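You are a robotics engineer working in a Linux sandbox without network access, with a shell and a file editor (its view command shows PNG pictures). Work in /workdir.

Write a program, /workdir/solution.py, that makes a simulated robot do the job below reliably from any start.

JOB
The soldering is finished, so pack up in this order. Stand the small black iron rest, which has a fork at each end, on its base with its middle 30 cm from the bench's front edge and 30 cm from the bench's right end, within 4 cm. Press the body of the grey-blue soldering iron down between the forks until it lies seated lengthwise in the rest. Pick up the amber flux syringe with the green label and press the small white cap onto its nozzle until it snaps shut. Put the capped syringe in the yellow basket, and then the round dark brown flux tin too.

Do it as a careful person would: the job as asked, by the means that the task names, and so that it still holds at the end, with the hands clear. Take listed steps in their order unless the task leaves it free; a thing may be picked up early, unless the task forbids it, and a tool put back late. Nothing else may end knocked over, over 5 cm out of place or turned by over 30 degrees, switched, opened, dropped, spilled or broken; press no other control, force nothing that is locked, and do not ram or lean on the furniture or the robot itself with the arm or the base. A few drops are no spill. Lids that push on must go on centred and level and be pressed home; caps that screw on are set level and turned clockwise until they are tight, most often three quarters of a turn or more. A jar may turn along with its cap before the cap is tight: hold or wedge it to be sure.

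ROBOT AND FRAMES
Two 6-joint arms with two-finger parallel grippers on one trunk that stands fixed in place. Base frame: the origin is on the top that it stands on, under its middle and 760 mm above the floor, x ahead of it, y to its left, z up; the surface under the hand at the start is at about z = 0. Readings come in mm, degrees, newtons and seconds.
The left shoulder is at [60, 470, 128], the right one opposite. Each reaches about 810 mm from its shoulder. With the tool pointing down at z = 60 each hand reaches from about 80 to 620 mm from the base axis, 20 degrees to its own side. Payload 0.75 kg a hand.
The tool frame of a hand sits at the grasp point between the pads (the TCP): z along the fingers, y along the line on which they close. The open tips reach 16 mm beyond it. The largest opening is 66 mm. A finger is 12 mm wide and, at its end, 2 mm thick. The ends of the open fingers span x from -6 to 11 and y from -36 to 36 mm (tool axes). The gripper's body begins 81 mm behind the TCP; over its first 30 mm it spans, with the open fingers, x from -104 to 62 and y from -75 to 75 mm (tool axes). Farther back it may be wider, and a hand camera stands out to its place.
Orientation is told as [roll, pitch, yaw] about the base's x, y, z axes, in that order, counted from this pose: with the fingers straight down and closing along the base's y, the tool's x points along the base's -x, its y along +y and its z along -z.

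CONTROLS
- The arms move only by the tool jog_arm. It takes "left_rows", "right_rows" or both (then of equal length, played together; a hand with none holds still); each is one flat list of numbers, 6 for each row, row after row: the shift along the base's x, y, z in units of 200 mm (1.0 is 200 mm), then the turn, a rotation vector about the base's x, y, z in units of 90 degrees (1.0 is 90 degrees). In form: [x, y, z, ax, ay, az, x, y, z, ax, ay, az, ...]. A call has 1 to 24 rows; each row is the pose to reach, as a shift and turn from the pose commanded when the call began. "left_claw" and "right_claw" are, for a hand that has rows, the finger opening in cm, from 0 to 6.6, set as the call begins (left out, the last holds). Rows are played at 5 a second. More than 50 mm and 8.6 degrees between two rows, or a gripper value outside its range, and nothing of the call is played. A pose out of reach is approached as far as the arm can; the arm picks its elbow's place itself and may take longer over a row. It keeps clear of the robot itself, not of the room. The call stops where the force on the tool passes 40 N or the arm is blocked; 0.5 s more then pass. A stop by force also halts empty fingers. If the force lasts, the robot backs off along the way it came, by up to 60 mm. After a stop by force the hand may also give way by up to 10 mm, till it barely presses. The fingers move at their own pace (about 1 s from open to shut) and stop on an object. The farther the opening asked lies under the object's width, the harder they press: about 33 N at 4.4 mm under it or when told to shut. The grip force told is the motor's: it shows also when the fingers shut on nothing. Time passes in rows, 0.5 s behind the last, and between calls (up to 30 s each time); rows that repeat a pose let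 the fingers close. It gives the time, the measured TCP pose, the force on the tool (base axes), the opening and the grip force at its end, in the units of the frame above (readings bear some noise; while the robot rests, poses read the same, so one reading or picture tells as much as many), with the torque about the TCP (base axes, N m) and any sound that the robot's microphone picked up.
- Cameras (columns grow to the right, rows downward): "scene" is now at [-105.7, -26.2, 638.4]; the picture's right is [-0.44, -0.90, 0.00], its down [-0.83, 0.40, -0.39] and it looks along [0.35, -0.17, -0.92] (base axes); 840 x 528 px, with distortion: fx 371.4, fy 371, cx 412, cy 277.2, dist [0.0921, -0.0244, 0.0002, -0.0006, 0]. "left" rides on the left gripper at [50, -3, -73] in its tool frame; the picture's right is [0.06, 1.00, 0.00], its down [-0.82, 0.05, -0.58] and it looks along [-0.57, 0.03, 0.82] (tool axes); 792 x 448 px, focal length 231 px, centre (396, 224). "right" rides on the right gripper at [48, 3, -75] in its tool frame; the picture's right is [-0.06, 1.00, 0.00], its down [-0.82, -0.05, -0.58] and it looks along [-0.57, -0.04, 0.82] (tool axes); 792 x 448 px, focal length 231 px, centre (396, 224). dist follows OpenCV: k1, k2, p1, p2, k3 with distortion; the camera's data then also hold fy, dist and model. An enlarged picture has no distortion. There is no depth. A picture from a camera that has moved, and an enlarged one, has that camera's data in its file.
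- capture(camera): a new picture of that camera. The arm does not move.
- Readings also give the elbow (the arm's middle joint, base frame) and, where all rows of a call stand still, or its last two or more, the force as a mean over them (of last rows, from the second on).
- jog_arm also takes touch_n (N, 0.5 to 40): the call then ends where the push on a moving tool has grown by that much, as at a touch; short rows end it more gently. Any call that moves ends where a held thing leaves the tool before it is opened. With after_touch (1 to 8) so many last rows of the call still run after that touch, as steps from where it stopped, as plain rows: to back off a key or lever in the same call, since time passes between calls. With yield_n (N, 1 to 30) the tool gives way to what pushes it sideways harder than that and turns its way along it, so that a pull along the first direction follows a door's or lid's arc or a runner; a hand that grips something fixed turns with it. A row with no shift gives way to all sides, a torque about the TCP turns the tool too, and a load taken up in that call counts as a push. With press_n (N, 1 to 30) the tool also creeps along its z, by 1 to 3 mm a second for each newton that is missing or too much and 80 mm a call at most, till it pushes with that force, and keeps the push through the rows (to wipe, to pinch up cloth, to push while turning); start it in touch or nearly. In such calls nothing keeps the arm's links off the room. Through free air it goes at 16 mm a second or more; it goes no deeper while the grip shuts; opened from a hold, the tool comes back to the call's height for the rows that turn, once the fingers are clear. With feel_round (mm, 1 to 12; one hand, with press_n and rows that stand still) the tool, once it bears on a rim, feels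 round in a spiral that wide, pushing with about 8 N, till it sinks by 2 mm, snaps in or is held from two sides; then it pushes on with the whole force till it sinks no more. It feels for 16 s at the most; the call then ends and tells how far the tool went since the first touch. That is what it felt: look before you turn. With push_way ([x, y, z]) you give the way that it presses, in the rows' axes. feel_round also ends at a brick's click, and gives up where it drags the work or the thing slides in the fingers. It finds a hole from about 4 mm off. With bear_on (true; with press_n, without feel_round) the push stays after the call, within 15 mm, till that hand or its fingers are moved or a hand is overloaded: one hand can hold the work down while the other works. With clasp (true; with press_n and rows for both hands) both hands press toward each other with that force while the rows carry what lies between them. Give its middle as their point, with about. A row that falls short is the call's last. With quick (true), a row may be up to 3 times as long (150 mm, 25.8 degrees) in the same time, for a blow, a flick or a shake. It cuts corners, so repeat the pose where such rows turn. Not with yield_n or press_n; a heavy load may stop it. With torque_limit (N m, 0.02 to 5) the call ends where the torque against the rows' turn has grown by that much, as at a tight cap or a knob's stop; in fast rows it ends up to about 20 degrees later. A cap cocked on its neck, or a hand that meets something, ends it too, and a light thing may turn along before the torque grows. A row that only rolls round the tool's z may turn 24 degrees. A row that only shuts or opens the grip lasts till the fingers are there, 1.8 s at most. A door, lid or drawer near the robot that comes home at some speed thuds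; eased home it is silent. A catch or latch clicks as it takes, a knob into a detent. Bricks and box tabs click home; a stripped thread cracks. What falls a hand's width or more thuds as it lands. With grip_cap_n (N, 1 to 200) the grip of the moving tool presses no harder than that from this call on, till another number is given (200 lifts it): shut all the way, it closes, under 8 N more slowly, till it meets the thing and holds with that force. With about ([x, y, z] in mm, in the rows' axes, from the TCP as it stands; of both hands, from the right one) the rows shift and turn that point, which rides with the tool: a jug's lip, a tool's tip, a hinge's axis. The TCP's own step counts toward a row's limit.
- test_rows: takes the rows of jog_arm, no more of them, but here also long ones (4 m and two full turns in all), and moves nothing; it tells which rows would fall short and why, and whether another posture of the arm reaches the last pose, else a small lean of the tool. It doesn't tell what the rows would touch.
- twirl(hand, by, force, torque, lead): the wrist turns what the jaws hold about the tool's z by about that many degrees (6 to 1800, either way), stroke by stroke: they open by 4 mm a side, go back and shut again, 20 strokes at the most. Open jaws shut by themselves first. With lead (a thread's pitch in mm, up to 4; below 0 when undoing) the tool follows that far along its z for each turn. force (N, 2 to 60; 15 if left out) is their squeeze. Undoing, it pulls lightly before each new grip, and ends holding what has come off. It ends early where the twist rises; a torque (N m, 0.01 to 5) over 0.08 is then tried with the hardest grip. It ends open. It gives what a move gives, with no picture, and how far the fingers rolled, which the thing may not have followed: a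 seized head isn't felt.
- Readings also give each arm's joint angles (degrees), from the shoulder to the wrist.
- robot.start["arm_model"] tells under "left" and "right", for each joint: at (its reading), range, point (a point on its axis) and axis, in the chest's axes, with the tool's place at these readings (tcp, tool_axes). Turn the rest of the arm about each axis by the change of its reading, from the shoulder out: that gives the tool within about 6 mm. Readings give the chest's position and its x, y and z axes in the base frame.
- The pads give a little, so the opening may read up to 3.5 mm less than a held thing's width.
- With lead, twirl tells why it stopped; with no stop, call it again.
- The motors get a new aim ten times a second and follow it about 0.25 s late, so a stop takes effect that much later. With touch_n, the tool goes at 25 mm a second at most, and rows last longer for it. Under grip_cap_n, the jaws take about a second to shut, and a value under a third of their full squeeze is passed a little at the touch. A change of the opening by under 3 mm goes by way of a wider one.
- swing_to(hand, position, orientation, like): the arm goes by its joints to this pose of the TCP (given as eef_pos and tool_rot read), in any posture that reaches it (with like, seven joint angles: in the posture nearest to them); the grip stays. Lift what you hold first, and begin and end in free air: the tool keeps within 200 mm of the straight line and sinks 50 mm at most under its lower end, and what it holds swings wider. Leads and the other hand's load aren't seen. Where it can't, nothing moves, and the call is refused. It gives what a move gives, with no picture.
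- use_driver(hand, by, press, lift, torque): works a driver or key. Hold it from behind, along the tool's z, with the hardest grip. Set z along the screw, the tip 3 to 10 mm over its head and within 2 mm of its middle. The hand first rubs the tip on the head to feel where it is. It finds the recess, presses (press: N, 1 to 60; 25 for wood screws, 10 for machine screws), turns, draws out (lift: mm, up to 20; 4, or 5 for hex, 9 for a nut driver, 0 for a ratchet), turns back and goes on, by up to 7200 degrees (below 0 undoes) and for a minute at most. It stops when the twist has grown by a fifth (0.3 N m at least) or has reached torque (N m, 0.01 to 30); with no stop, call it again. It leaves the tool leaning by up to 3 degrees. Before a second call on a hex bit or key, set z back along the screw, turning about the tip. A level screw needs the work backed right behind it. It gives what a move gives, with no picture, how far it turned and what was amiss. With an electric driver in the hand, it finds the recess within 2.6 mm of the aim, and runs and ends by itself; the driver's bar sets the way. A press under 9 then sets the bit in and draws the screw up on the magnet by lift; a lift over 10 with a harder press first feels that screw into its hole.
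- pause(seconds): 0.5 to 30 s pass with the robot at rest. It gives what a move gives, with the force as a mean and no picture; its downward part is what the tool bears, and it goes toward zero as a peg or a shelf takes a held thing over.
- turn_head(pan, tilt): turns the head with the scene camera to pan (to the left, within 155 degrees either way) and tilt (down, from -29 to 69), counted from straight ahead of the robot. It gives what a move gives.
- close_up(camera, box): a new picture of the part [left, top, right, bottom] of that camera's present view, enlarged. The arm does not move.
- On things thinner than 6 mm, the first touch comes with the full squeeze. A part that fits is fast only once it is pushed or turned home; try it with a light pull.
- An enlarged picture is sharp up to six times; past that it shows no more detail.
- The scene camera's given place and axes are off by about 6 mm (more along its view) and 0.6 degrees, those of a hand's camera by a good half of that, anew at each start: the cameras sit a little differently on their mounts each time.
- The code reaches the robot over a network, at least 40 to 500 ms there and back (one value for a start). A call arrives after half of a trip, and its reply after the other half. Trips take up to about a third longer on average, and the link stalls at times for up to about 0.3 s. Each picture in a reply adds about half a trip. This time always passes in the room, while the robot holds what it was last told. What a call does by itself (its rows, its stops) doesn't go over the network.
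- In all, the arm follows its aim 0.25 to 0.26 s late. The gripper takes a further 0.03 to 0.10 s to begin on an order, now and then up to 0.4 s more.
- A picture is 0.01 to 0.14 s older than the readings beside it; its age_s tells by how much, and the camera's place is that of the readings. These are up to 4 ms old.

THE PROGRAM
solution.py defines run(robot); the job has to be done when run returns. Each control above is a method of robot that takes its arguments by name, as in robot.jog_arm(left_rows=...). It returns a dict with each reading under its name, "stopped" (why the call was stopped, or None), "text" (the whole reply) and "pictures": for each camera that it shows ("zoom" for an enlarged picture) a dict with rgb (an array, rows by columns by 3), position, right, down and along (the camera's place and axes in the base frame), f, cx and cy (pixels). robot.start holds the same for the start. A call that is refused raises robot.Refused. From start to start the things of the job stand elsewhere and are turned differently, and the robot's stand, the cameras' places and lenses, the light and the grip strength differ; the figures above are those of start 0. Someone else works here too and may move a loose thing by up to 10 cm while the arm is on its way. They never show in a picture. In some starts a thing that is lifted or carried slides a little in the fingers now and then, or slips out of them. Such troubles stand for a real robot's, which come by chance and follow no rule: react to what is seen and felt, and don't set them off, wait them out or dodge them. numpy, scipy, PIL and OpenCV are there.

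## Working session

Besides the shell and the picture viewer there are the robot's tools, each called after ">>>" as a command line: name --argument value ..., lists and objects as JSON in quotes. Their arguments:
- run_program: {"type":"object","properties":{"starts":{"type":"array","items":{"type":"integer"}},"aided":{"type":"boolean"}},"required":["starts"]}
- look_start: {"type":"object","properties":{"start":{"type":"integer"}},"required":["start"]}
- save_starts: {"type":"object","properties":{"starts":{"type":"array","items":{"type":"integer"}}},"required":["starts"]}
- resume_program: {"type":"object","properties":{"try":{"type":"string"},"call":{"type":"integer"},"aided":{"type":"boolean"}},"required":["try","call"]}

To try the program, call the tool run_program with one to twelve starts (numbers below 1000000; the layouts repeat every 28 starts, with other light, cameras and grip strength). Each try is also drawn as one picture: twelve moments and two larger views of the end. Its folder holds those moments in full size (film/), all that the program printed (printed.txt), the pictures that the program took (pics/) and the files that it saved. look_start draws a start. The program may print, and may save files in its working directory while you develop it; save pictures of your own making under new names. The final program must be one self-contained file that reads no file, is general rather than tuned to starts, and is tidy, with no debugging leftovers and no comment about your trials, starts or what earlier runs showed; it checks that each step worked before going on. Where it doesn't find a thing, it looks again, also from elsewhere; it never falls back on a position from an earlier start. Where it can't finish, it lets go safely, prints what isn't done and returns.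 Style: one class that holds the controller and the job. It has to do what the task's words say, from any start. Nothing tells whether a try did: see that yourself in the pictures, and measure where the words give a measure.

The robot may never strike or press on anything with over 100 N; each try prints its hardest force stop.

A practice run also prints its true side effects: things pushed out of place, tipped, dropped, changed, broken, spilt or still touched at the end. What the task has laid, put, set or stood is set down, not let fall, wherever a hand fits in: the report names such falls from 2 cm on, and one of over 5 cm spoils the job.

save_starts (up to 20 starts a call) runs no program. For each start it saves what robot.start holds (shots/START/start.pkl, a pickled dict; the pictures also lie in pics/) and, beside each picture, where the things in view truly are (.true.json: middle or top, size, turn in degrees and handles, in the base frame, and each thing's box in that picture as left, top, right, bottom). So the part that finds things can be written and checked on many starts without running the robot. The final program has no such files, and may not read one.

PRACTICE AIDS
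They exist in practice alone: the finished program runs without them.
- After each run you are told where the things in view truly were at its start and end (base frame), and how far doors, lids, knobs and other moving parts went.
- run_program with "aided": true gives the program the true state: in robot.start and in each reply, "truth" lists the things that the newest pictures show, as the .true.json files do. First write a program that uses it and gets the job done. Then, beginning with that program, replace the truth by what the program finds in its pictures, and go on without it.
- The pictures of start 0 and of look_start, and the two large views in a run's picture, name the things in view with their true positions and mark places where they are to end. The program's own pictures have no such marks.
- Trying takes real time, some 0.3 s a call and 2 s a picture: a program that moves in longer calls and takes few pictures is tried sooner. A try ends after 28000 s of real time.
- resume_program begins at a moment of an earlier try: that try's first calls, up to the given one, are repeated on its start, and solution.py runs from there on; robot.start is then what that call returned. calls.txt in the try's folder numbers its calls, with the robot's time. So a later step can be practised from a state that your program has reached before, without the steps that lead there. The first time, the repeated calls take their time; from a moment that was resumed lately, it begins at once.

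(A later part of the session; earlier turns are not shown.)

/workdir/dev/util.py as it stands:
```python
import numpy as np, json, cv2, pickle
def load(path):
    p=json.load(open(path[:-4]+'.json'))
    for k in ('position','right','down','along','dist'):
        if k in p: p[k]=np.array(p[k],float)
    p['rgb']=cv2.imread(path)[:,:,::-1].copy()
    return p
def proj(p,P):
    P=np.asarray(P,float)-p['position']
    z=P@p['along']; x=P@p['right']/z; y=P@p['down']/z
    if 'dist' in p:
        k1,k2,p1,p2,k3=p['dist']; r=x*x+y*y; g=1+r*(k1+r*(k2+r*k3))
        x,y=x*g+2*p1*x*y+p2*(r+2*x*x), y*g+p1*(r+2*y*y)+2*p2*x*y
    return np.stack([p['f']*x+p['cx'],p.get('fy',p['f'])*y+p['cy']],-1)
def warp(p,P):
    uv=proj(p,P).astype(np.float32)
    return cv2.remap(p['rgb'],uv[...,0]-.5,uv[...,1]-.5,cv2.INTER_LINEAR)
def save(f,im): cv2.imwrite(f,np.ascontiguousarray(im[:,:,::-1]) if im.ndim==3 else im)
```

```bash
cd /workdir && cat src/p6*.py src/p7*.py
```

```text
    # ------------------------------------------------------------------ the rest and the iron

    def survey(self):
        """Calibrate the cameras and find the bench and the things on it."""
        self.calibrate_head()
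        self.corner = self.find_corner()
        for name in LOOKS:
            self.find(name)
        self.require('basket' in self.places, 'the basket cannot be found')
        bare = self.map_bare()
        self.pile, _ = self.map_basket([self.basket_from_head()])
        self.calibrate('left')
        self.pile, self.yellow = self.map_basket(self.look_into_basket())
        self.park('left')
        self.calibrate('right')
        self.bare = bare

    def basket_from_head(self):
        return self.close_up(self.look_round(*SEARCH_VIEWS[0]), self.apply(self.places['basket'], (0, 0, PILE_HEIGHT)), 150)

    def look_into_basket(self):
        """Views of the basket from the head and from the left hand."""
        self.park('left')
        view = self.basket_from_head()
        self.travel('left', self.pointing_down(self.places['basket'][:3, 3] + (-20, 110, PILE_HEIGHT + 70), 105, 20))
        return [view, self.look('left')]

    def calibrate(self, hand):
        for yaw in (0, 40, -40):
            if not self.arm_error[hand].any():
                self.travel(hand, self.pointing_down(SHOULDER[hand] + (40, 230 * SIDE[hand], 20), yaw - 90 * SIDE[hand]))
                self.calibrate_hand(self.capture(hand))
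        self.require(self.arm_error[hand].any(), f'the {hand} camera cannot be calibrated')

    def rest_placed(self):
        return 'rest' in self.places and norm(self.places['rest'][:3, 3] - self.apply(self.corner, REST_GOAL)) < 30

    def seated(self):
        if 'rest' not in self.places or 'iron' not in self.places:
            return False
        iron = inv(self.places['rest']) @ self.places['iron']
        return (abs(self.step_to(self.frame(IRON_SEAT), iron)) < (15, 3.5, 4, 10, 4, 4)).all()

    def place_rest(self):
        """Stand the rest at its place, turned so that the iron in it will keep away from the other things."""
        if self.seated():
            self.take('right', 'iron', self.grips('iron'))
            self.lay_aside('right')
        self.take('right', 'rest', self.grips('rest'))
        others, stations = self.obstacles('rest', 'iron', *SIDE), self.stations('right', 'rest', {})
        both = self.shapes['rest'] + self.moved(self.frame(IRON_SEAT), self.shapes['iron'])
        goals = [self.frame(self.apply(self.corner, np.add(REST_GOAL, (*shift, 0))), (0, 0, self.heading(self.held('right', 'rest')) + turn))
                 for shift in sorted(product((0, -15, 15), repeat=2), key=norm) for turn in TURNS]
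        goals.sort(key=lambda goal: -self.gap(goal, both, others))
        goal = self.easiest((goal, stations(self.aim('right', 'rest', goal))) for goal in goals)
        self.require(goal is not None, 'there is no room for the rest at its place')
        self.set_down('right', 'rest', goal)
        self.let_go('right', 'rest')
        self.require(self.rest_placed(), 'the rest has missed its place')

    def seat_iron(self):
        """Line the iron up over the forks and press it down between them."""
        seat = self.places['rest'] @ self.frame(IRON_SEAT)
        self.take('right', 'iron', [grip for grip in self.grips('iron') if self.joint_room('right', seat @ grip) > 0.4])

        def over_seat(height):
            return self.aim('right', 'iron', self.places['rest'] @ self.frame(IRON_SEAT), height)

        self.travel('right', over_seat(30))
        for height in (18, 13):
            view = self.look('right')
            self.check_load('iron', view)
            self.require(abs(self.held('right', 'iron')[2, 0]) < 0.2, 'the iron has pivoted in the fingers')
            self.remeasure('rest', view)
            self.settle('right', over_seat(height))
        self.slide('right', over_seat(-1), 4)
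        self.require(self.pose('right')[2, 3] < over_seat(7)[2, 3], 'the iron has not gone between the forks')
        self.press('right', 14)
        self.require(self.pose('right')[2, 3] < over_seat(4)[2, 3], 'the iron has not gone down')
        self.let_go('right', 'iron')
        self.require(self.seated(), 'the iron is not seated')

    # ------------------------------------------------------------------ the cap

    def syringe_grips(self):
        """The left hand takes the syringe near its nozzle and aslant, so that its flange can be set down first."""
        return [self.pointing_down((22, 0, -4.5), 0, 30)]

    def stand_syringe(self):
        """Stand the held syringe where the right hand can come from above; give that hand's yaw for it."""
        holder, capper = self.hand_shape(WIDTH['syringe'], self.loads['left']), self.hand_shape(OPENING['cap'], {})
        round_holder, round_capper = self.obstacles('left'), self.obstacles(*SIDE)

        def options():
            for spot, yaw in product(self.spots(25, self.pose('left')), TURNS):
                goal = self.standing(spot, yaw)
                holding = self.aim('left', 'syringe', goal)
                facing = self.heading(holding @ self.frame(turn=(0, -90, 0)))
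                above = self.pointing_down(self.apply(goal, CAP_SEAT), facing)
                yield (goal, facing), [('left', holding, holder, round_holder), ('left', self.raised(holding, CARRY), holder, round_holder),
                                       ('right', above, capper, round_capper)]

        plan = self.easiest(self.nearest_first(options()))
        self.require(plan, 'there is no room to stand the syringe')
        self.set_down('left', 'syringe', plan[0])
        return plan[1]

    def stand_cap(self):
        """Turn a cap that has tumbled back onto its open end: take it leaning one way, and set it down leaning the other."""
        self.cap_fell |= 'cap' in self.dropped
        self.make_handy('right', 'cap', self.grips('cap', [0]))
        grips = [self.pointing_down((0, 0, 0), yaw, pitch) @ self.frame((0, 0, 2.5)) for yaw, pitch in ((90, -35), (270, 45))]
        while self.rolls['cap']:
            self.take('right', 'cap', grips)
            self.loads['right']['cap'] = self.loads['right']['cap'] @ self.frame(turn=(80, 0, 0))
            self.roll_shape('cap', -90)
            self.lay_aside('right')

    def nozzle_views(self, hands):
        """Enlarged views of the nozzle, each camera placed so that it agrees with the held syringe."""
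        syringe, views = self.held('left', 'syringe'), []
        for hand in hands:
            view = self.close_up(self.look(hand), self.apply(syringe, CAP_SEAT), 32)
            seen, quality = self.fit(self.shapes['syringe'], syringe, [view], (2, 2, 2, 0, 0, 0), self.scenery('syringe'))
            self.require(quality > 0.4, f'the {hand} camera does not see the nozzle')
            views.append({**view, 'pose': syringe @ inv(seen) @ view['pose']})
        return views

    def cap_syringe(self):
        """Press the cap onto the standing syringe; its ends look alike, so one that fell and does not snap is upside down."""
        self.make_handy('left', 'syringe', self.syringe_grips())
        self.stand_cap()
        self.take('right', 'cap', self.grips('cap', [0]))
        self.park('right')
        self.take('left', 'syringe', self.syringe_grips())
        yaw = self.stand_syringe()

        def over_nozzle(height):
            seat = self.apply(self.held('left', 'syringe'), CAP_SEAT)
            return self.pointing_down(seat + (0, 0, height), yaw) @ self.frame(-self.loads['right']['cap'][:3, 3])

        self.travel('right', over_nozzle(30))
        self.look('right')
        yaw -= next((turn for turn in TURNS[:9] if self.in_reach('right', over_nozzle(-7) @ self.frame(turn=(0, 0, turn)))), 0)
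        self.settle('right', over_nozzle(30), 5)
        self.cap_sound = None
        for _ in range(2 if self.cap_fell else 4):
            self.settle('right', over_nozzle(9), 2)
            cap, quality = self.fit(self.shapes['cap'], self.held('right', 'cap'), self.nozzle_views(SIDE), (2, 2, 2, 0, 0, 0), self.scenery('cap'))
            self.require(quality > 0.4, 'the cap is not seen over the nozzle')
            self.loads['right']['cap'] = inv(self.pose('right')) @ cap
            self.settle('right', over_nozzle(4), 1.2)
            self.slide('right', over_nozzle(-0.5), 3)
            self.feel('right', 14, feel_round=4)
            self.capped = self.cap_sound == 'snap'
            if self.capped:
                break
        if self.cap_fell and not self.capped:
            self.roll_shape('cap', 180)
        self.require(self.capped, 'the cap has not snapped on')
        self.loads['right'].clear()
        self.shapes['syringe'][5:] = self.moved(self.frame(CAP_SEAT, (0, 90, 0)), self.shapes['cap'])
        self.set_claw('right', OPENING['cap'])
        self.back_off('right', self.raised(self.pose('right'), HOVER))
        self.park('right')

    # ------------------------------------------------------------------ the basket

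    def relief(self, way, points, margin):
        """How high balls round the points reach along a way's z axis, on a grid of 2 mm about that axis."""
        points, relief = self.apply(inv(way), points), np.full((300, 300), -np.inf)
        points = points[norm(points, axis=1) < 290]
        np.maximum.at(relief, tuple(np.round(points[:, :2] / 2 + 150).astype(int).T), points[:, 2])
        reach = margin // 2
        ball = margin ** 2 - 4 * np.square(np.mgrid[-reach:reach + 1, -reach:reach + 1]).sum(0)
        return grey_dilation(relief, footprint=ball >= 0, structure=np.sqrt(ball.clip(0)))

    def deepest(self, name, turns):
        """The end pose and the slant of the straight way on which the left hand gets its load lowest into the basket."""
        basket, load = self.places['basket'], self.loads['left'][name]
        walls = np.vstack([self.skin(self.shapes['hollow']), self.skin(self.shapes['basket'])])
        walls = walls[(walls[:, 2] < 85) | (self.outside(self.shapes['hollow'][0], walls) > 0.1)]
        walls = self.apply(basket, np.vstack([walls, *(self.apply(pose, self.skin(self.shapes[thing])) for thing, pose in self.stowed.items())]))
        skin = self.skin(self.hand_shape(self.opening('left') + RELEASE, self.loads['left']))
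        best = (RIM_HEIGHT, None)
        for slant in (0, -15, 15, -30, 30):
            way = basket @ self.frame(turn=(slant, 0, 0))
            relief = np.maximum(self.relief(way, walls, WALL_GAP), self.relief(way, self.apply(basket, self.pile), PILE_GAP))
            cells = np.argwhere(relief > -np.inf)
            ends = np.column_stack([2 * (cells - 150), grey_dilation(relief, 9)[tuple(cells.T)]])
            ends = self.apply(self.frame(turn=(slant, 0, 0)), ends)
            cells = cells[(self.outside(self.shapes['hollow'][0], ends) < 0) & (ends[:, 2] < RIM_HEIGHT)]
            for turn in turns if len(cells) else ():
                points = self.apply(inv(way) @ self.frame(basket[:3, 3]) @ turn, skin[self.apply(turn, skin)[:, 2] < PILE_HEIGHT])
                covered = (cells @ (300, 1))[:, None] + np.round(points[:, :2] / 2).astype(int) @ (300, 1)
                spots = self.apply(way, np.column_stack([2 * (cells - 150), (relief.take(covered) - points[:, 2]).max(1)]))
                costs = abs(self.apply(inv(basket), spots + (turn @ load)[:3, 3])) @ (0.12, 0.4, 1)
                pose = self.frame(spots[costs.argmin()]) @ turn
                if costs.min() < best[0] and self.joint_room('left', self.entrance(pose, slant)) > 0.6:
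                    best = (costs.min(), (pose, slant))
        self.require(best[1], f'there is no room for the {name} in the basket')
        return best[1]

    def entrance(self, pose, slant, share=1.0):
        """The pose that lies this share of a slanting way out of the basket."""
        direction = (self.places['basket'] @ self.frame(turn=(slant, 0, 0)))[:3, 2]
        return self.frame(direction * share * PILE_HEIGHT / direction[2]) @ pose

    def stow(self, name):
        """Lower the left hand's load into the basket, keeping off what lies there, and let go."""
        turns = [self.pointing_down((0, 0, 0), yaw, pitch) @ self.frame(turn=(roll, 0, 0))
                 for yaw, pitch, roll in product(range(0, 360, 15), range(-20, 21, 10), (0, -12, 12))]
        middle = self.frame(self.apply(self.places['basket'], (0, 0, RIM_HEIGHT / 2)))
        turns = [turn for turn in turns if self.joint_room('left', middle @ turn) > 1]
        pose, slant = self.deepest(name, turns)
        self.travel('left', self.entrance(pose, slant))
        view = self.look('left')
        self.check_load(name, view)
        self.remeasure('basket', view)
        pose, slant = self.deepest(name, [turn for turn in turns if norm(self.step_to(pose, turn)[3:]) < 25])
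        self.travel('left', self.entrance(pose, slant))
        for share in (0.85, 0.35, 0):
            self.settle('left', self.entrance(pose, slant, share), 2.5)
        self.stowed[name] = inv(self.places['basket']) @ self.held('left', name)
        self.loads['left'].clear()
        self.set_claw('left', self.opening('left') + RELEASE)
        self.back_off('left', self.entrance(pose, slant))
        self.set_claw('left', 66)

    def check_stowed(self, name):
        """See that more of the basket's inside is covered than before, and measure how the syringe has come to lie."""
        views, before = self.look_into_basket(), self.yellow
        if name == 'syringe':
            self.stowed[name] = self.find_stowed_syringe(views)
        _, self.yellow = self.map_basket(views)
        self.require(self.yellow < before - 150, f'the {name} is not seen in the basket')
        self.park('left')

    def stow_syringe(self):
        if not self.loads['left']:
            self.take('left', 'syringe', self.syringe_grips())
        self.stow('syringe')
        self.check_stowed('syringe')

    def stow_tin(self):
        """Stow the tin pinched like a coin; fingers that span its diameter do not fit into the basket."""
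        if not self.loads['left']:
            self.take('right', 'tin', self.grips('tin'))
            self.hand_over('tin', [self.frame(turn=(0, 0, self.heading(inv(self.loads['right']['tin'])) + yaw))
                                   @ self.frame((13, 0, 0), (0, -90, 0)) @ self.frame(turn=(0, 0, roll))
                                   for yaw in (0, 180) for roll in (90, -90)], TIN_THICKNESS)
        self.stow('tin')
        self.check_stowed('tin')

    # ------------------------------------------------------------------ the job as a whole

    def shed(self, hand):
        """Free the fingers of a load that has slipped; note if it has fallen into the basket, or may have landed on end."""
        name, grip = self.loads[hand].popitem()
        pose = self.pose(hand) @ grip
        in_basket = inv(self.places['basket']) @ pose
        if self.outside(self.shapes['hollow'][0], np.r_[in_basket[:2, 3], RIM_HEIGHT]) < 0:
            self.stowed[name] = in_basket
        elif name == 'syringe' and pose[2, 0] > 0.9:
            self.places[name] = self.standing(self.apply(pose, (-40, 0, 0)), self.heading(pose @ self.frame(turn=(0, 90, 0))))
        self.dropped.add(name)
        self.set_claw(hand, self.gripped[hand] + RELEASE)
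        self.retreat.setdefault(hand, self.raised(self.pose(hand), HOVER))

    def withdraw(self):
        """Back off, lay down the loads but for a pinched tin, and take the hands out of the way."""
        for hand in SIDE:
            if self.slipped(hand):
                self.shed(hand)
            if hand in self.retreat:
                self.back_off(hand, self.retreat[hand])
        for hand in sorted(SIDE, key=lambda hand: len(self.loads[hand])):
            if 'tin' not in self.loads[hand] or self.opening(hand) > 2 * TIN_THICKNESS:
                self.lay_aside(hand)
            self.park(hand)

    def look_again(self):
        """Find anew whatever is not held, the topmost first; a thing that turns up on the bench is no longer stowed."""
        self.withdraw()
        basket = self.places['basket']
        if self.find('basket') and abs(self.heading(inv(basket) @ self.places['basket'])) > 90:
            self.places['basket'] = self.places['basket'] @ self.frame(turn=(0, 0, 180))
        if self.capped and self.cap_sound != 'snap':
            self.capped = False
            self.dropped.add('cap')
            del self.shapes['syringe'][5:]
        known = set().union(*self.loads.values(), ['cap'] if self.capped else [])
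        expected = {name: self.places.pop(name, None) for name in ('iron', 'rest', 'syringe', 'tin', 'cap') if name not in known}
        if expected['iron'] is None and expected['rest'] is not None:
            expected['iron'] = expected['rest'] @ self.frame(IRON_SEAT)
        for name in sorted(expected, key=lambda name: name not in self.dropped):
            if self.confirm(name, expected[name], 0.6) or self.find(name) or self.confirm(name, expected[name], 0):
                self.stowed.pop(name, None)

    def give_up(self):
        """Lay down whatever is still held, and take the hands away."""
        try:
            self.withdraw()
            for hand, name in [(hand, name) for hand in SIDE for name in self.loads[hand]]:
                self.feel(hand, 2, push_way=[0, 0, -1])
                self.let_go(hand, name)
        except Exception as trouble:
            print(f'Trouble while letting go: {trouble}')

    def run(self):
        """Do the steps in order; after any trouble, and at the end, look again and take up what is not done."""
        steps = (('placing the rest', self.place_rest, lambda: self.rest_placed() and 'rest' not in self.dropped),
                 ('seating the iron', self.seat_iron, lambda: self.seated() and 'iron' not in self.dropped),
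                 ('capping the syringe', self.cap_syringe, lambda: self.capped),
                 ('stowing the syringe', self.stow_syringe, lambda: 'syringe' in self.stowed),
                 ('stowing the tin', self.stow_tin, lambda: 'tin' in self.stowed))
        for _ in range(ROUNDS):
            try:
                if self.bare is None:
                    self.survey()
                else:
                    self.look_again()
                if all(done() for _, _, done in steps):
                    return
                for _, step, done in steps:
                    if not done():
                        step()
            except Exception as trouble:
                print(f'Looking again, because {trouble}')
        if self.bare is not None:
            self.give_up()
        print('Not done:', ', '.join(words for words, _, done in steps if not done()) or 'the last check')


def run(robot):
    PackUp(robot).run()
```

```bash
cd /workdir && cat dev/logger.py && cat dev/drop3.py dev/full.py dev/d.sh build.sh && ls runs | tail -12 && grep -n -i "stopp\|Looking again\|snap\|pop" runs/028_start39/dev.txt | cut -c1-200 | head -30
```

```text
import pickle, time, traceback
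np.set_printoptions(suppress=True, precision=1, linewidth=200)
TRUE = {'rest': 'soldering iron rest', 'iron': 'cordless soldering iron', 'syringe': 'flux syringe', 'tin': 'burnt flux tin', 'basket': 'yellow basket', 'cap': 'syringe cap'}


def show(p):
    return f"{p[:3, 3]} rpy{Rotation.from_matrix(p[:3, :3]).as_euler('xyz', degrees=True)}"


class Dev(PackUp):
    verbose = True

    def __init__(self, robot):
        self.log, self.truth, self.n = [], {}, 0
        super().__init__(robot)
        self.note(robot.start, 'start', {})

    def note(self, r, name, kw):
        for t in r.get('truth') or []:
            self.truth[t['name']] = t
        self.log.append(dict(name=name, kw=kw, state={k: v for k, v in self.state.items() if k not in ('pictures', 'truth', 'arm_model')}, truth=r.get('truth'),
                             pics={c: {k: v for k, v in p.items() if k != 'rgb'} for c, p in (r.get('pictures') or {}).items()},
                             mind=pickle.loads(pickle.dumps({k: getattr(self, k) for k in ('mount', 'arm_error', 'arm_covariance', 'loads', 'places', 'lead', 'capped', 'stowed', 'gripped', 'dropped', 'cap_sound', 'yellow', 'rolls', 'cap_fell')}))))

    def say(self, *a):
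        print(f'[{self.n} t{self.state["time"]:.0f}]', *a, file=open('dev.txt', 'a'))

    def call(self, control, **kw):
        r = super().call(control, **kw)
        self.n += 1
        self.note(r, control, kw)
        extra = [l for l in r['text'].split('\n') if l and not l.startswith(('time', 'left_', 'right_', 'chest', 'head', 'left joints', 'right joints', 'stops so far'))]
        if control not in ('capture', 'close_up', 'test_rows') and (extra or r['stopped']):
            self.say(control, 'TEXT', extra, r['stopped'])
        return r

    def slide(self, hand, end, *a, **k):
        start = self.pose(hand)
        r = super().slide(hand, end, *a, **k)
        if self.verbose:
            self.say('  slide', hand, self.step_to(start, end)[:3], 'left', self.step_to(self.pose(hand), end), 'F', self.state[hand + '_wrist_force'], k or '')
        return r

    def travel(self, hand, pose, *a, **k):
        super().travel(hand, pose, *a, **k)
        self.say('travel', hand, show(pose), 'q', self.solve(hand, pose).round(), 'left', self.step_to(self.pose(hand), pose))

    def set_claw(self, hand, opening, **k):
        super().set_claw(hand, opening, **k)
        self.say('claw', hand, round(opening), '->', self.opening(hand), self.state[hand + '_grasp_force'], 'at', self.pose(hand)[:3, 3])

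    def register(self, view):
        before = self.pose(view['camera'])
        super().register(view); r = view['placed']
        if not r or norm(self.step_to(before, self.pose(view['camera']))[:3]) > 3:
            self.say('  register', view['camera'], r, self.step_to(before, self.pose(view['camera'])))
        return r

    fits = ()

    def fit(self, parts, pose, views, spread, screens):
        r = super().fit(parts, pose, views, spread, screens)
        self.fits += (round(r[1], 2),)
        if len(views) == 2 and parts is self.shapes['cap'] and 'cap' in self.loads['right']:
            self.tell('cap', 'over nozzle', pose, r[0])
        return r

    def tell(self, name, what, before, after):
        t = self.truth.get(TRUE.get(name), {})
        mid = after is not None and self.apply(after, {'iron': (29.8, 0, 0), 'rest': (0, 0, 14), 'basket': (0, 0, 47)}.get(name, (0, 0, 0)))
        self.say('  fit', what, name + str(self.rolls[name] or ''), 'q', self.fits if len(self.fits) < 4 else (len(self.fits), self.fits[0], max(self.fits), max(self.fits[-3:])), *(('at', after[:3, 3].round()) if after is not None else ()),
                 *(('moved', self.step_to(before, after)) if before is not None and after is not None else ()), *(('err', mid - t['centre'], 'tilt', t['tilt']) if t and after is not None else ()))
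        self.fits = ()

    def remeasure(self, name, view):
        self.fits, before = (), self.places[name]
        try:
            super().remeasure(name, view)
        finally:
            self.tell(name, 'place', before, self.places[name])

    def measure_load(self, name, view):
        self.fits, before = (), self.held(view['camera'], name)
        r = super().measure_load(name, view)
        self.tell(name, 'load', before, self.held(view['camera'], name))
        return r

    def spot(self, name, view):
        self.fits = ()
        r = super().spot(name, view)
        if r or self.fits:
            self.tell(name, f'spot {r}', None, self.places.get(name))
        return r

    def confirm(self, name, pose, least):
        self.fits = ()
        r = super().confirm(name, pose, least)
        if pose is not None:
          self.tell(name, f'confirm {r}', pose, self.places.get(name))
        return r

    def map_basket(self, views):
        r = super().map_basket(views)
        self.say('  yellow', len(views), r[1], len(r[0]))
        return r

    def deepest(self, name, turns):
        r = super().deepest(name, turns)
        self.say('  deepest', name, len(turns), r[1], show(r[0]), (r[0] @ self.loads['left'][name])[:3, 3])
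        return r

    def find_stowed_syringe(self, *views):
        r = super().find_stowed_syringe(*views)
        self.say('  stowed syringe', show(self.places['basket'] @ r))
        return r

    def require(self, condition, trouble):
        if not condition:
            self.say('TROUBLE', trouble)
        super().require(condition, trouble)

    def restore(self, run, n):
        log = pickle.load(open(f'/workdir/runs/{run}/log.pkl', 'rb'))
        self.__dict__.update(pickle.load(open(f'/workdir/runs/{run}/maps.pkl', 'rb')))
        self.__dict__.update(log[min(n + 1, len(log) - 1)]['mind'])
        for name, roll in self.rolls.items():
            self.shapes[name] = self.moved(self.frame(turn=(roll, 0, 0)), self.shapes[name])
        if self.capped:
            self.shapes['syringe'] += self.moved(self.frame(CAP_SEAT, (0, 90, 0)), self.shapes['cap'])
        self.state = {**log[n]['state'], **self.robot.start}

    def dump(self):
        pickle.dump(self.log, open('log.pkl', 'wb'))
        pickle.dump({k: getattr(self, k) for k in ('grain', 'wood', 'corner', 'bare', 'pile')}, open('maps.pkl', 'wb'))


def run(robot):
    J = Dev(robot)
    try:
        main(J)
    except Exception:
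        J.say(traceback.format_exc()); print(traceback.format_exc().split('\n')[-2])
    J.dump()
    J.say('cpu', time.process_time())


def main(J):
    seed = int(abs(sum(J.state['right_eef_pos'])) * 10)
    rng = np.random.default_rng(seed)
    follow, left = J.follow, {'cap': 4, ('syringe', 'capped')[seed % 2]: 1}

    def dropping(hand, poses):
        for name in J.loads[hand]:
            key = 'capped' if name == 'syringe' and J.capped else name
            k = rng.integers(1, len(poses) + 1) if name == 'cap' else len(poses) if key == 'syringe' else min(3, len(poses))
            pose = poses[k - 1] @ J.loads[hand][name]
            low = J.lowest(pose, J.shapes[name])
            if J.truth.get('syringe cap', {}).get('tilt', 0) > 45:
                left['cap'] = 0
            if left.get(key) and (low > 15 if name == 'cap' else pose[2, 0] > 0.95 and 3 < low < 30):
                left[key] -= 1
                follow(hand, poses[:k])
                J.say('DROP', key, round(low), show(J.held(hand, name)))
                J.set_claw(hand, J.opening(hand) + 6)
                if name == 'syringe':
                    J.slide(hand, J.raised(J.pose(hand), 45))
                J.set_claw(hand, 0)
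        follow(hand, poses)

    J.follow = dropping
    J.run()


def main(J):
    J.run()
#!/bin/sh
# d.sh run from to [grep -v pattern]
awk -F'[][ ]' -v a=$2 -v b=$3 '$2>=a && $2<=b' /workdir/runs/$1/dev.txt | grep -v -E "${4:-zzzz}" | sed -E 's/ +/ /g; s/\[ /[/g; s/\.( |\])/\1/g; s/\.0([], ])/\1/g' | cut -c1-${W:-200}
#!/bin/sh
cd /workdir; cat src/p*.py > dev/sol.py
if [ -n "$1" ]; then cat dev/sol.py dev/logger.py $1 > solution.py; else cp dev/sol.py solution.py; fi
python -m pyflakes solution.py 2>/dev/null | grep -v redefinition; python -m py_compile solution.py
027_start47
027_start50
027_start52
027_start55
028_start28
028_start33
028_start36
028_start39
028_start47
028_start48
028_start50
028_start52
255:[354 t635] TROUBLE the cap has not snapped on
304:[428 t805] jog_arm TEXT ['stopped in row 1 (right hand): the force on the tool passed its limit at 40 N (the readings are from after the stop); the commanded pose is now the measured one'] stopped
305:[428 t805] TROUBLE the right arm was stopped in row 1 (right hand): the force on the tool passed its limit at 40 N (the readings are from after the stop); the commanded pose is now the measured on
322:[451 t834] jog_arm TEXT ['stopped in row 1 (right hand): the force on the tool passed its limit at 50 N (the readings are from after the stop); the commanded pose is now the measured one'] stopped
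323:[451 t834] TROUBLE the right arm was stopped in row 1 (right hand): the force on the tool passed its limit at 50 N (the readings are from after the stop); the commanded pose is now the measured on
448:[633 t1250] jog_arm TEXT ['the right tool went since the first touch: [0.4, 0.4, -1.0]', 'heard: snap', 'stopped in row 5 (right hand): it sank and bears again, or is held from two sides; the comm
```

View /workdir/pics/b.jpg

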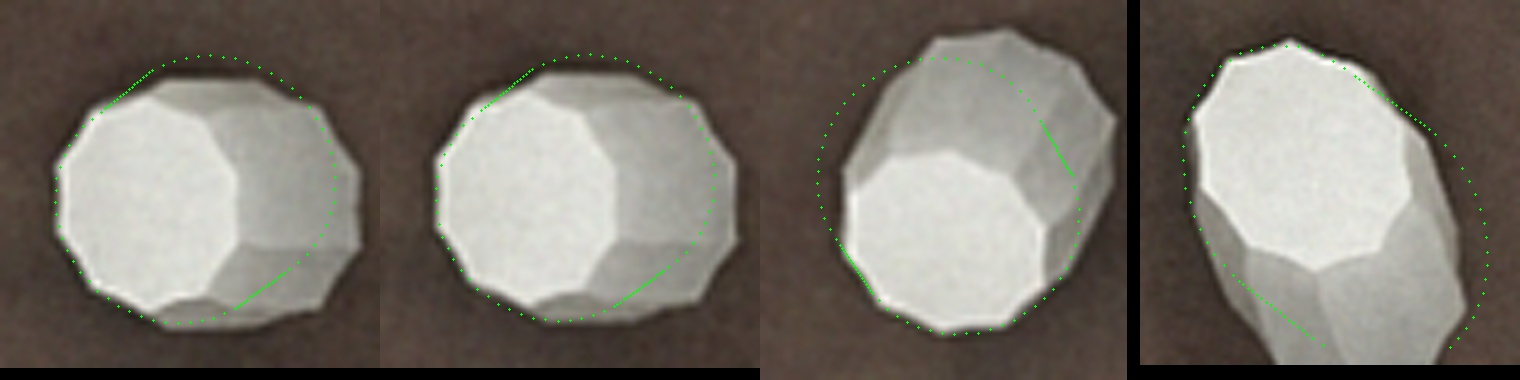

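```bash
cd /workdir && W=170 dev/d.sh 028_start47 520 572 'register' | head -50; echo ------; W=190 dev/d.sh 028_start39 405 455 'register'
```

```text
[521 t1033] fit over nozzle cap q (0.65, 0.73, 0.62) at [88 -144 95] moved [-4.2 -1.7 -1.9 0 0 0 ] err [-3.7 -1.6 -3.9] tilt 169
[522 t1037] slide right [5.7 1.4 -4 ] left [1.1 1.9 1.3 0.3 -0.4 0 ] F [-0.9, -4.8, 3] 
[523 t1039] slide right [1.1 1.9 1.3] left [0.5 0.8 1.3 0.2 0 0 ] F [-0.2, -13.1, -1.6] 
[524 t1041] slide right [0.5 0.8 1.3] left [0.7 0.1 -0.2 0.2 -0 0 ] F [-0.9, -6.9, -6.7] 
[525 t1043] slide right [-0.4 0.2 -4.6] left [-0.3 -1 -1.7 -0.4 0 0.1] F [1.4, 3.5, 11.9] 
[526 t1060] jog_arm TEXT ['the right tool went since the first touch: [-3.2, 0.1, -1.5]'] None
[526 t1060] TROUBLE the cap has not snapped on
[527 t1062] slide right [-5.5 -5.5 28.8] left [1.7 -3.7 6.1 1 -0.4 -0.2] F [1.1, 0.1, -9.2] 
[528 t1065] slide left [-3.8 -4.4 21.7] left [-1 -1.9 4 -0.3 -0.2 0 ] F [1.5, -4.5, -7.3] 
[530 t1072] travel right [17.2 -164.9 28.7] rpy[179.5 0.2 -120.1] q [97 2 125 0 53 37] left [-1 1.6 -0.6 0.2 -0.1 -0.1]
[531 t1072] fit load cap180 q (6, 0.75, 0.81, 0.8) at [20 -165 30] moved [3.6 7.2 -1.4 -0 -0 0 ] err [1.8 3.1 -6 ] tilt 175
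[532 t1075] slide right [-4.8 -5.1 -13 ] left [0.8 -0.7 -1.5 -0 -0 -0.2] F [0.8, 2.1, 6.3] 
[533 t1078] slide right [0.8 -0.7 -10.5] left [0.2 -0.8 0.2 -0.4 0 0.3] F [-1.1, 1.2, 7.6] 
[536 t1083] claw right 33 -> 33.5 0.1 at [15 -173.5 5.4]
[537 t1086] slide right [0 0 45] left [0.3 1.5 1.4 0.3 -0.4 0 ] F [-0.1, -0.2, -9.3] 
[538 t1086] TROUBLE the cap is not where it was
[538 t1086] fit place cap180 q (0.46,) at [16 -171 4] moved [0 0 0 0 0 0] err [2.4 -2.4 -3.7] tilt 134
[540 t1094] travel right [230 -360 178.2] rpy[-180 0 -147] q [33 -29 124 0 85 -0] left [0.5 0.8 -0 0.1 -0.6 -0 ]
[544 t1108] travel left [76.3 -143.8 32.1] rpy[-179.3 26.3 117.8] q [93 41 65 -16 51 38] left [-0 -4 3.2 -0.6 0.2 0.1]
[545 t1108] fit load syringe q (18, 0.66, 0.67, 0.66) at [92 -164 30] moved [-0.3 1 -0.3 -3.2 -1.6 -0.1] err [2.2 -3.3 -4.5] tilt 89
[546 t1112] slide left [-2.2 -5.6 -8.9] left [1.7 1.4 -2.1 0.5 -0.6 0 ] F [-0.6, 20.2, -0.6] 
[547 t1114] slide left [1.7 1.4 -11.1] left [-1.8 0 1.3 -0.2 0.5 0 ] F [0.7, 1.3, 3.9] 
[550 t1120] claw left 36 -> 35.6 0 at [78.2 -145.2 9.8]
[551 t1122] slide left [0 0 45] left [1.7 2.1 -1.5 0.2 -0.5 -0.3] F [-0.9, -1.7, -7.5] 
[552 t1122] fit place syringe q (0.72,) at [89 -167 8] moved [-2.6 3.7 2.6 -0 -0 0 ] err [0.3 1.2 -0.5] tilt 90
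[554 t1132] travel left [230 360 178.2] rpy[180 0 147] q [33 -29 124 -0 85 -0] left [-1 -0.2 -0.6 -0.4 -0.6 0.2]
[556 t1132] fit spot True basket q (4, 0.59, 0.6, 0.6) at [273 122 0] err [-1.9 1.8 0 ] tilt 0
[558 t1132] fit confirm False cap180 q (0.53,)
[561 t1132] fit spot False cap180 q (150, 0.9, 0.95, 0.54)
[565 t1144] fit spot False cap180 q (100, 0.82, 0.93, 0.56)
[569 t1152] fit spot False cap180 q (125, 0.8, 0.93, 0.55)
[572 t1160] fit confirm False cap180 q (0.54,)
------
[405 t759] slide right [0.3 -0.3 -22.8] left [-0 0.8 0 -0.1 0.1 0.1] F [-0.6, 2.3, 6.7] 
[406 t760] claw right 0 -> 11.4 33.4 at [-58.9 -222.9 0.6]
[407 t763] slide right [0 0 22] left [1.6 -0 0.1 -0.2 -0.3 -0.1] F [0.7, 0.4, -9.8] 
[408 t763] fit load cap180 q (6, 0.82, 0.86, 0.86) at [-62 -223 24] moved [-1.5 -1.1 -2.7 0 0 0 ] err [-2.1 -1.2 -4.1] tilt 180
[410 t767] travel right [-59 -218.6 29.2] rpy[-179.8 -0.2 60.3] q [116 -4 132 -0 52 -124] left [-0.3 -0.1 -0.2 0.3 0 -0.2]
[411 t767] fit load cap180 q (6, 0.89, 0.89, 0.89) at [-60 -219 33] moved [0.1 0.7 1.2 0 -0 -0 ] err [-0.8 -1.8 -2.4] tilt 180
[412 t770] slide right [-0.2 -1.2 -15.6] left [0.3 1.9 1.7 0.3 -0.1 0.1] F [0.1, -0.2, 3.8] 
[413 t772] slide right [0.3 1.9 -7.3] left [-0.1 -0.5 -1.1 0.1 -0.1 -0 ] F [-2.4, 1.5, 7.1] 
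[416 t777] claw right 33 -> 33.6 0.1 at [-59 -219.4 5.2]
[417 t780] slide right [0 0 45] left [0.7 -2 -0.4 -0.3 -0 0.3] F [1.6, -0.7, -10] 
[418 t780] fit place cap180 q (0.88,) at [-59 -219 6] moved [0.3 0.7 0.2 -0 0 0 ] err [-0.9 -0.3 0.3] tilt 180
[420 t790] travel right [230 -360 178.2] rpy[-180 0 -147] q [33 -29 124 0 85 -0] left [0.2 -1.6 -2.3 1.1 -0.4 -0.2]
[421 t791] claw right 33 -> 33.6 0.1 at [229.9 -358.5 180.9]
[422 t796] travel right [-60.1 -218.6 49.3] rpy[-179.9 -35 150.3] q [93 -16 150 52 38 83] left [-1.2 3.4 3.7 1.6 1 -0 ]
[423 t796] fit place cap180 q (0.96,) at [-59 -219 6] moved [-0.3 -0.1 -0.2 0 0 -0 ] err [-1.2 -0.4 0.1] tilt 180
[424 t799] slide right [-0.9 3.5 -19.8] left [0.1 0.3 -0.5 0.2 -0.1 0.2] F [0.3, 1.7, 6.6] 
[425 t799] fit place cap180 q (0.86,) at [-60 -219 4] moved [-0.4 0 -1.7 0.1 0.2 -0 ] err [-1.6 -0.4 -1.6] tilt 180
[426 t802] slide right [-0.3 0.5 -24.3] left [-0.1 0.1 -1.4 -0.4 -0.4 -0.2] F [4.6, -3.5, 11.9] 
[427 t804] slide right [-0.1 0.1 -1.4] left [-0.3 -0.2 -1.3 -0.2 0.1 -0.4] F [8.8, -20.1, 16.1] 
[428 t805] jog_arm TEXT ['stopped in row 1 (right hand): the force on the tool passed its limit at 40 N (the readings are from after the stop); the commanded pose is now the measured one'] s
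[428 t805] TROUBLE the right arm was stopped in row 1 (right hand): the force on the tool passed its limit at 40 N (the readings are from after the stop); the commanded pose is now the measu
[429 t808] slide right [0.7 -1.3 45.3] left [0.2 1.2 2.7 0.5 0.1 -0.4] F [-2, 0.8, -10.4] 
[430 t809] slide left [-3.8 1.6 -1.4] left [0.5 -0.4 -0.4 -0.2 -0.1 0.3] F [10.3, -3.9, 3.7] 
[431 t815] travel right [230 -360 178.2] rpy[-180 0 -147] q [33 -29 124 0 85 -0] left [1.3 -2.2 -1.9 0.4 -2 0.3]
[433 t815] fit spot True basket q (4, 0.55, 0.55, 0.55) at [172 120 0] err [-2.7 0.1 0 ] tilt 0
[435 t815] fit confirm True iron q (0.78,) at [135 -202 24] moved [0 -0 -0 0 0 -0] err [0.9 -1.4 -3.4] tilt 0
[437 t815] fit confirm True rest q (0.74,) at [141 -223 -3] moved [0 -0 0 0 0 -0] err [0.9 -2 -2.8] tilt 0
[439 t815] fit confirm True syringe q (0.67,) at [-39 103 9] moved [-0 -0 0 -0 0 0] err [-0.8 -0.4 0.3] tilt 90
[441 t815] fit confirm True tin q (0.9,) at [-101 57 5] moved [-0 0 0 0 0 0] err [0.5 -0 0 ] tilt 0
[443 t815] fit confirm True cap180 q (0.84,) at [-59 -219 4] moved [0.8 0.4 -0 0 0 0 ] err [-0.8 -1 -1.6] tilt 180
[444 t820] claw right 33 -> 33 0.1 at [229.6 -358.1 181.3]
[445 t825] travel right [-60 -218.3 47.3] rpy[-179.8 -35.3 150.3] q [93 -16 151 53 38 81] left [-1.1 0.9 2 1.2 1.2 -0.2]
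[446 t825] fit place cap180 q (0.93,) at [-59 -219 4] moved [-0.4 0.5 0.1 0 0 -0 ] err [-1.2 -0.6 -1.5] tilt 180
[447 t828] slide right [-1.4 1 -21.1] left [-0.4 1.5 0.4 0.6 0 -0 ] F [1.1, 2.1, 5.8] 
[448 t828] fit place cap180 q (0.86,) at [-60 -219 3] moved [-0.4 0 -1.3 0 0.2 0 ] err [-1.5 -0.5 -2.8] tilt 180
[449 t831] slide right [-1.1 1.8 -22.5] left [-0 0.2 -2.3 -0.6 -0.1 -0.2] F [4.3, -4.3, 14.6] 
[450 t833] slide right [-0 0.2 -2.3] left [0.1 0.1 -2.2 -0.6 -0.2 -0.3] F [12.3, -22.6, 21.8] 
[451 t834] jog_arm TEXT ['stopped in row 1 (right hand): the force on the tool passed its limit at 50 N (the readings are from after the stop); the commanded pose is now the measured one'] s
[451 t834] TROUBLE the right arm was stopped in row 1 (right hand): the force on the tool passed its limit at 50 N (the readings are from after the stop); the commanded pose is now the measu
[452 t836] slide right [1.2 -2.1 43.6] left [-0.1 2.3 3.1 0.7 -0.8 1.2] F [-0.8, 1.1, -9.7] 
[453 t841] travel right [230 -360 178.2] rpy[-180 0 -147] q [33 -29 124 0 85 -0] left [0.1 -1.8 -1.9 0.4 -2 -0.4]
[455 t841] fit spot True basket q (4, 0.54, 0.55, 0.55) at [173 118 0] err [-2.1 -2 0 ] tilt 0
```

```bash
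cd /workdir && grep -n "steps farther" -r runs/028_start52/*.txt | cut -c1-400; grep -n "TROUBLE\|DROP" runs/028_start52/dev.txt | cut -c1-150; cat runs/028_start52/printed.txt | cut -c1-300
```

```text
runs/028_start52/printed.txt:5:Looking again, because row 1 steps farther than a row can; nothing moved
68:[97 t202] DROP cap 37 [ 222.4 -147.6   43.2] rpy[  -0.4    0.  -180. ]
70:[99 t206] TROUBLE the load of the right hand has slipped
92:[130 t264] DROP cap 20 [ 223.2 -147.7   25. ] rpy[-0. -0. -0.]
94:[132 t267] TROUBLE the load of the right hand has slipped
117:[166 t332] DROP cap 47 [ 222.7 -146.4   52.4] rpy[-0.1  0.3  0. ]
119:[168 t336] TROUBLE the load of the right hand has slipped
142:[202 t401] DROP cap 45 [ 223.4 -146.3   50.4] rpy[-0.2  0.3  0. ]
144:[204 t405] TROUBLE the load of the right hand has slipped
Looking again, because the load of the right hand has slipped
Looking again, because the load of the right hand has slipped
Looking again, because the load of the right hand has slipped
Looking again, because the load of the right hand has slipped
Looking again, because row 1 steps farther than a row can; nothing moved
```

```bash
cd /workdir && grep -n -i "refus\|farther" runs/028_start52/calls.txt | cut -c1-300 | head; wc -l runs/028_start52/calls.txt; head -5 runs/028_start52/calls.txt | cut -c1-200; W=150 dev/d.sh 028_start52 205 520 'register|slide|confirm' | grep -n -B8 "spot True basket" | head -70
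```

```text
438 runs/028_start52/calls.txt
1 2.1 s turn_head
2 2.6 s capture
3 4.8 s turn_head
4 5.3 s capture
5 7.8 s turn_head
1-[205 t406] claw right 20 -> 19.9 0 at [223.6 -145.9 51.7]
2-[208 t418] travel right [230 -360 178.2] rpy[-180 0 -147] q [33 -29 124 0 85 -0] left [-0.2 0.9 -1.2 1.6 -0.8 -0.6]
3:[210 t418] fit spot True basket q (4, 0.66, 0.66, 0.66) at [274 72 0] err [0.3 2 0 ] tilt 0
--
24-[270 t564] claw right 33 -> 33.6 0 at [215.9 -320.8 2.7]
25-[272 t568] fit place cap q (0.81,) at [216 -320 6] moved [0.2 0.3 1.2 0.1 0 -0 ] err [1.5 2 -0.5] tilt 0
26-[273 t572] travel right [230 -360 178.2] rpy[-180 0 -147] q [33 -29 124 0 85 -0] left [-1.6 -0.8 0.7 -0 -0.1 0.4]
27-[275 t580] travel left [134.2 -172.7 31.2] rpy[179.5 29.3 104.6] q [85 45 60 -7 47 14] left [0.7 -0.8 -1.5 0 0.4 0.3]
28-[276 t580] fit load syringe q (18, 0.74, 0.74, 0.62) at [140 -194 35] moved [0.4 0.2 -0.6 0.2 0 0.6] err [0.6 0.1 -0.2] tilt 90
29-[282 t596] claw left 36 -> 35.8 0.1 at [134 -172.3 5.7]
30-[284 t599] fit place syringe q (0.81,) at [140 -194 8] moved [0.1 0.1 1.7 -0.2 -0 0 ] err [0.5 0.9 -1.5] tilt 90
31-[287 t612] travel left [230 360 178.2] rpy[180 0 147] q [33 -29 124 -0 85 -0] left [-0.4 1 -2.3 -0.2 -0.5 0.1]
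32:[289 t612] fit spot True basket q (4, 0.65, 0.65, 0.65) at [274 70 0] err [-0.1 0.2 0 ] tilt 0
--
83-[405 t944] deepest tin 37 15 [261.6 147 64.3] rpy[180 -10 15] [263.3 150.2 51.4]
84-[406 t950] travel left [231.5 147.5 178.3] rpy[180 -10 15] q [68 0 97 -10 82 -95] left [1.5 0 -0.2 -0.3 -0 0.1]
85-[410 t961] claw left 16 -> 15.8 0.1 at [262.3 148.5 63.7]
86-[412 t967] claw left 66 -> 66 0 at [228.7 146 179.2]
87-[414 t975] travel left [230 360 178.2] rpy[180 0 147] q [33 -29 124 -0 85 -0] left [-0.6 -0.3 -0.9 -1 -0.8 -0.4]
88-[417 t980] travel left [254.1 180.8 183.6] rpy[180 20 105] q [51 -14 113 9 63 -26] left [0 1.4 1.2 0.3 -0.2 0 ]
89-[418 t980] yellow 2 28364 12940
90-[419 t985] travel left [230 360 178.2] rpy[180 0 147] q [33 -29 124 -0 85 -0] left [0.2 -1.3 -0.1 -0.5 0.1 0.6]
91:[423 t989] fit spot True basket q (4, 0.64, 0.64, 0.64) at [274 70 0] err [-0.3 0.2 0 ] tilt 0
```

```bash
cd /workdir && W=170 dev/d.sh 028_start52 248 270 'confirm' | tail -22; cat dev/off.py | head -70; cat dev/ed.py
```

```text
[248 t503] travel left [117.9 -192.6 49.5] rpy[180 30 98.7] q [86 48 51 -3 51 6] left [1.4 -1.4 1.9 -0.2 -0.1 -0.3]
[249 t503] fit place syringe q (0.82,) at [121 -214 9] moved [0 0.1 -0.3 -0 0 -0.1] err [0.3 1.7 -0.3] tilt 90
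[250 t507] slide left [0.5 -0.3 -20.9] left [1.3 0.7 -1.7 -0 -0 -0.1] F [-0.6, -0.7, 4.7] 
[251 t507] fit place syringe q (0.82,) at [121 -214 9] moved [0 -0 -0 -0 0 -0] err [0.3 1.6 -0.3] tilt 90
[252 t511] slide left [1.5 0.7 -23.9] left [0.4 -0.8 2.1 0.2 -0.1 0.5] F [-1, 6, 6.4] 
[253 t513] slide left [0.4 -0.8 2.1] left [-1.2 0.9 -0.9 0 0.3 -0 ] F [-0.7, 25.8, -0.3] 
[254 t515] claw left 0 -> 15.8 27.4 at [119.2 -193.3 5.5]
[255 t517] slide left [0 0 22] left [0.7 -0.7 3.6 -0.1 -0.6 -0 ] F [-0.2, -0.9, -7.3] 
[256 t517] fit load syringe q (18, 0.67, 0.67, 0.6) at [122 -215 27] moved [1.2 -1.7 -0.1 -0.6 -0 -0.6] err [0.8 0.7 -0.1] tilt 90
[261 t542] slide right [3.8 2.7 2.1] left [-0.1 -1.6 1.2 -0.2 0.1 0.2] F [-5.1, -3.1, 1] 
[264 t552] travel right [214.4 -319.2 27.8] rpy[-179.9 -0.2 -150.2] q [44 -14 143 -0 51 14] left [-2 -2.2 -1.1 -0 0.1 -0.1]
[265 t552] fit load cap q (6, 0.81, 0.81, 0.8) at [216 -317 32] moved [-0.5 0.6 0.2 0 0 0 ] err [0.8 2 0.3] tilt 0
[266 t556] slide right [-0.8 -3 -15.3] left [0.1 -0.3 -0.6 -0.3 -0.2 0.2] F [1, 1.1, 6] 
[267 t558] slide right [0.1 -0.3 -9.6] left [-0.2 0.3 1 0.2 -0.2 0.2] F [1.7, 0.4, 6.8] 
[270 t564] claw right 33 -> 33.6 0 at [215.9 -320.8 2.7]
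import sys,glob,time,pickle,types; sys.path.insert(0,'/workdir/dev')
from util import load,save
from sol import *
np.set_printoptions(suppress=True,linewidth=200,precision=2)
def records(run):
    log=[l for l in pickle.load(open(run+'/log.pkl','rb'))]
    out=[]; F={c:iter(sorted(glob.glob(f'{run}/pics/*_{c}.png'),key=lambda f:int(f.split('/')[-1].split('_')[0]))) for c in ('scene','left','right','zoom')}
    for i,l in enumerate(log):
        if i==0 and not glob.glob(run+'/pics/000_*'): continue
        for c in l['pics']:
            out.append(dict(l,i=i,file=next(F[c],None),cam=c if c!='zoom' else l['kw']['camera'],zoom=c=='zoom'))
    return out
def view(J,r):
    J.state.update(r['state']); return J.make_view(r['cam'],load(r['file']))
def boot(run,n=5):
    R=records(run)
    J=PackUp(types.SimpleNamespace(start=R[0]['state']))
    S=[r for r in R if r['cam']=='scene' and not r['zoom']]
    S=S[1:6] if len(S)>5 else ([S[0]]*2+S[1:])[-5:]
    it=iter(S); J.look_round=lambda *a: view(J,next(it))
    J.calibrate_head(); del J.look_round
    return J,R
def draw(J,v,items,pad=25,size=None):
    im=v['rgb'].astype(np.uint8).copy()
    P=[J.project(v,J.outline(p,T,v,v.get('screens',[]))[0]) for p,T in items]; A=np.vstack(P+[J.project(v,items[0][1][:3,3])[None]])
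    lo=np.clip(A.min(0)-pad,0,np.array(im.shape[1::-1])-20).astype(int); hi=np.maximum(A.max(0)+pad,lo+20).astype(int)
    im=im[lo[1]:hi[1],lo[0]:hi[0]]; size=size or 380; s=size/max(im.shape[:2]); im=cv2.resize(im,None,fx=s,fy=s,interpolation=cv2.INTER_CUBIC)
    for p,c in zip(P,[(0,255,0),(255,0,255),(0,255,255),(255,0,0)]):
        for u,w in (p-lo+.5)*s-.5: cv2.circle(im,(int(round(u)),int(round(w))),1,c,-1)
    o=np.zeros((size,size,3),np.uint8); o[:im.shape[0],:im.shape[1]]=im[:size,:size]; return o
def tile(ims,cols=4,f='pics/a.jpg'):
    ims=list(ims)+[ims[0]*0]*(-len(ims)%cols); save(f,np.vstack([np.hstack(ims[i:i+cols]) for i in range(0,len(ims),cols)]))
def at(run,n):
    """controller as it was right after call n of a Dev run (mind as of the next call), and that call's view"""
    run=run if run.startswith('/') else glob.glob(f'/workdir/runs/{run}')[0]
    log=pickle.load(open(run+'/log.pkl','rb')); J=PackUp(types.SimpleNamespace(start=log[n]['state']))
    J.__dict__.update(pickle.load(open(run+'/maps.pkl','rb'))); J.__dict__.update(log[min(n+1,len(log)-1)]['mind']); J.before=log[n]['mind']; J.log=log
    r=[r for r in records(run) if r['i']==n]
    return J,(J.make_view(r[0]['cam'],load(r[0]['file'])) if r else None)
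def show(p): return f"{p[:3, 3].round(1)} rpy{Rotation.from_matrix(p[:3, :3]).as_euler('xyz', degrees=True).round(1)}"
def sub(f, *pairs):
    s = open(f).read()
    for a, b in pairs:
        assert s.count(a) == 1, (f, a, s.count(a))
        s = s.replace(a, b)
    open(f, 'w').write(s)
def method(f, name, text):
    """replace a whole method (with its decorator) by text"""
    import re
    s = open(f).read()
    m = re.search(r'(    @staticmethod\n)?    def ' + name + r'\(.*?\n(?=\n    (def |@|# -)|\Z|\n\Z|\n\ndef )', s, re.S)
    assert m, name
    text = text.strip('\n')
    s = s[:m.start()] + (text + '\n' + s[m.end():] if text else s[m.end() + 1:])
    open(f, 'w').write(s)
```

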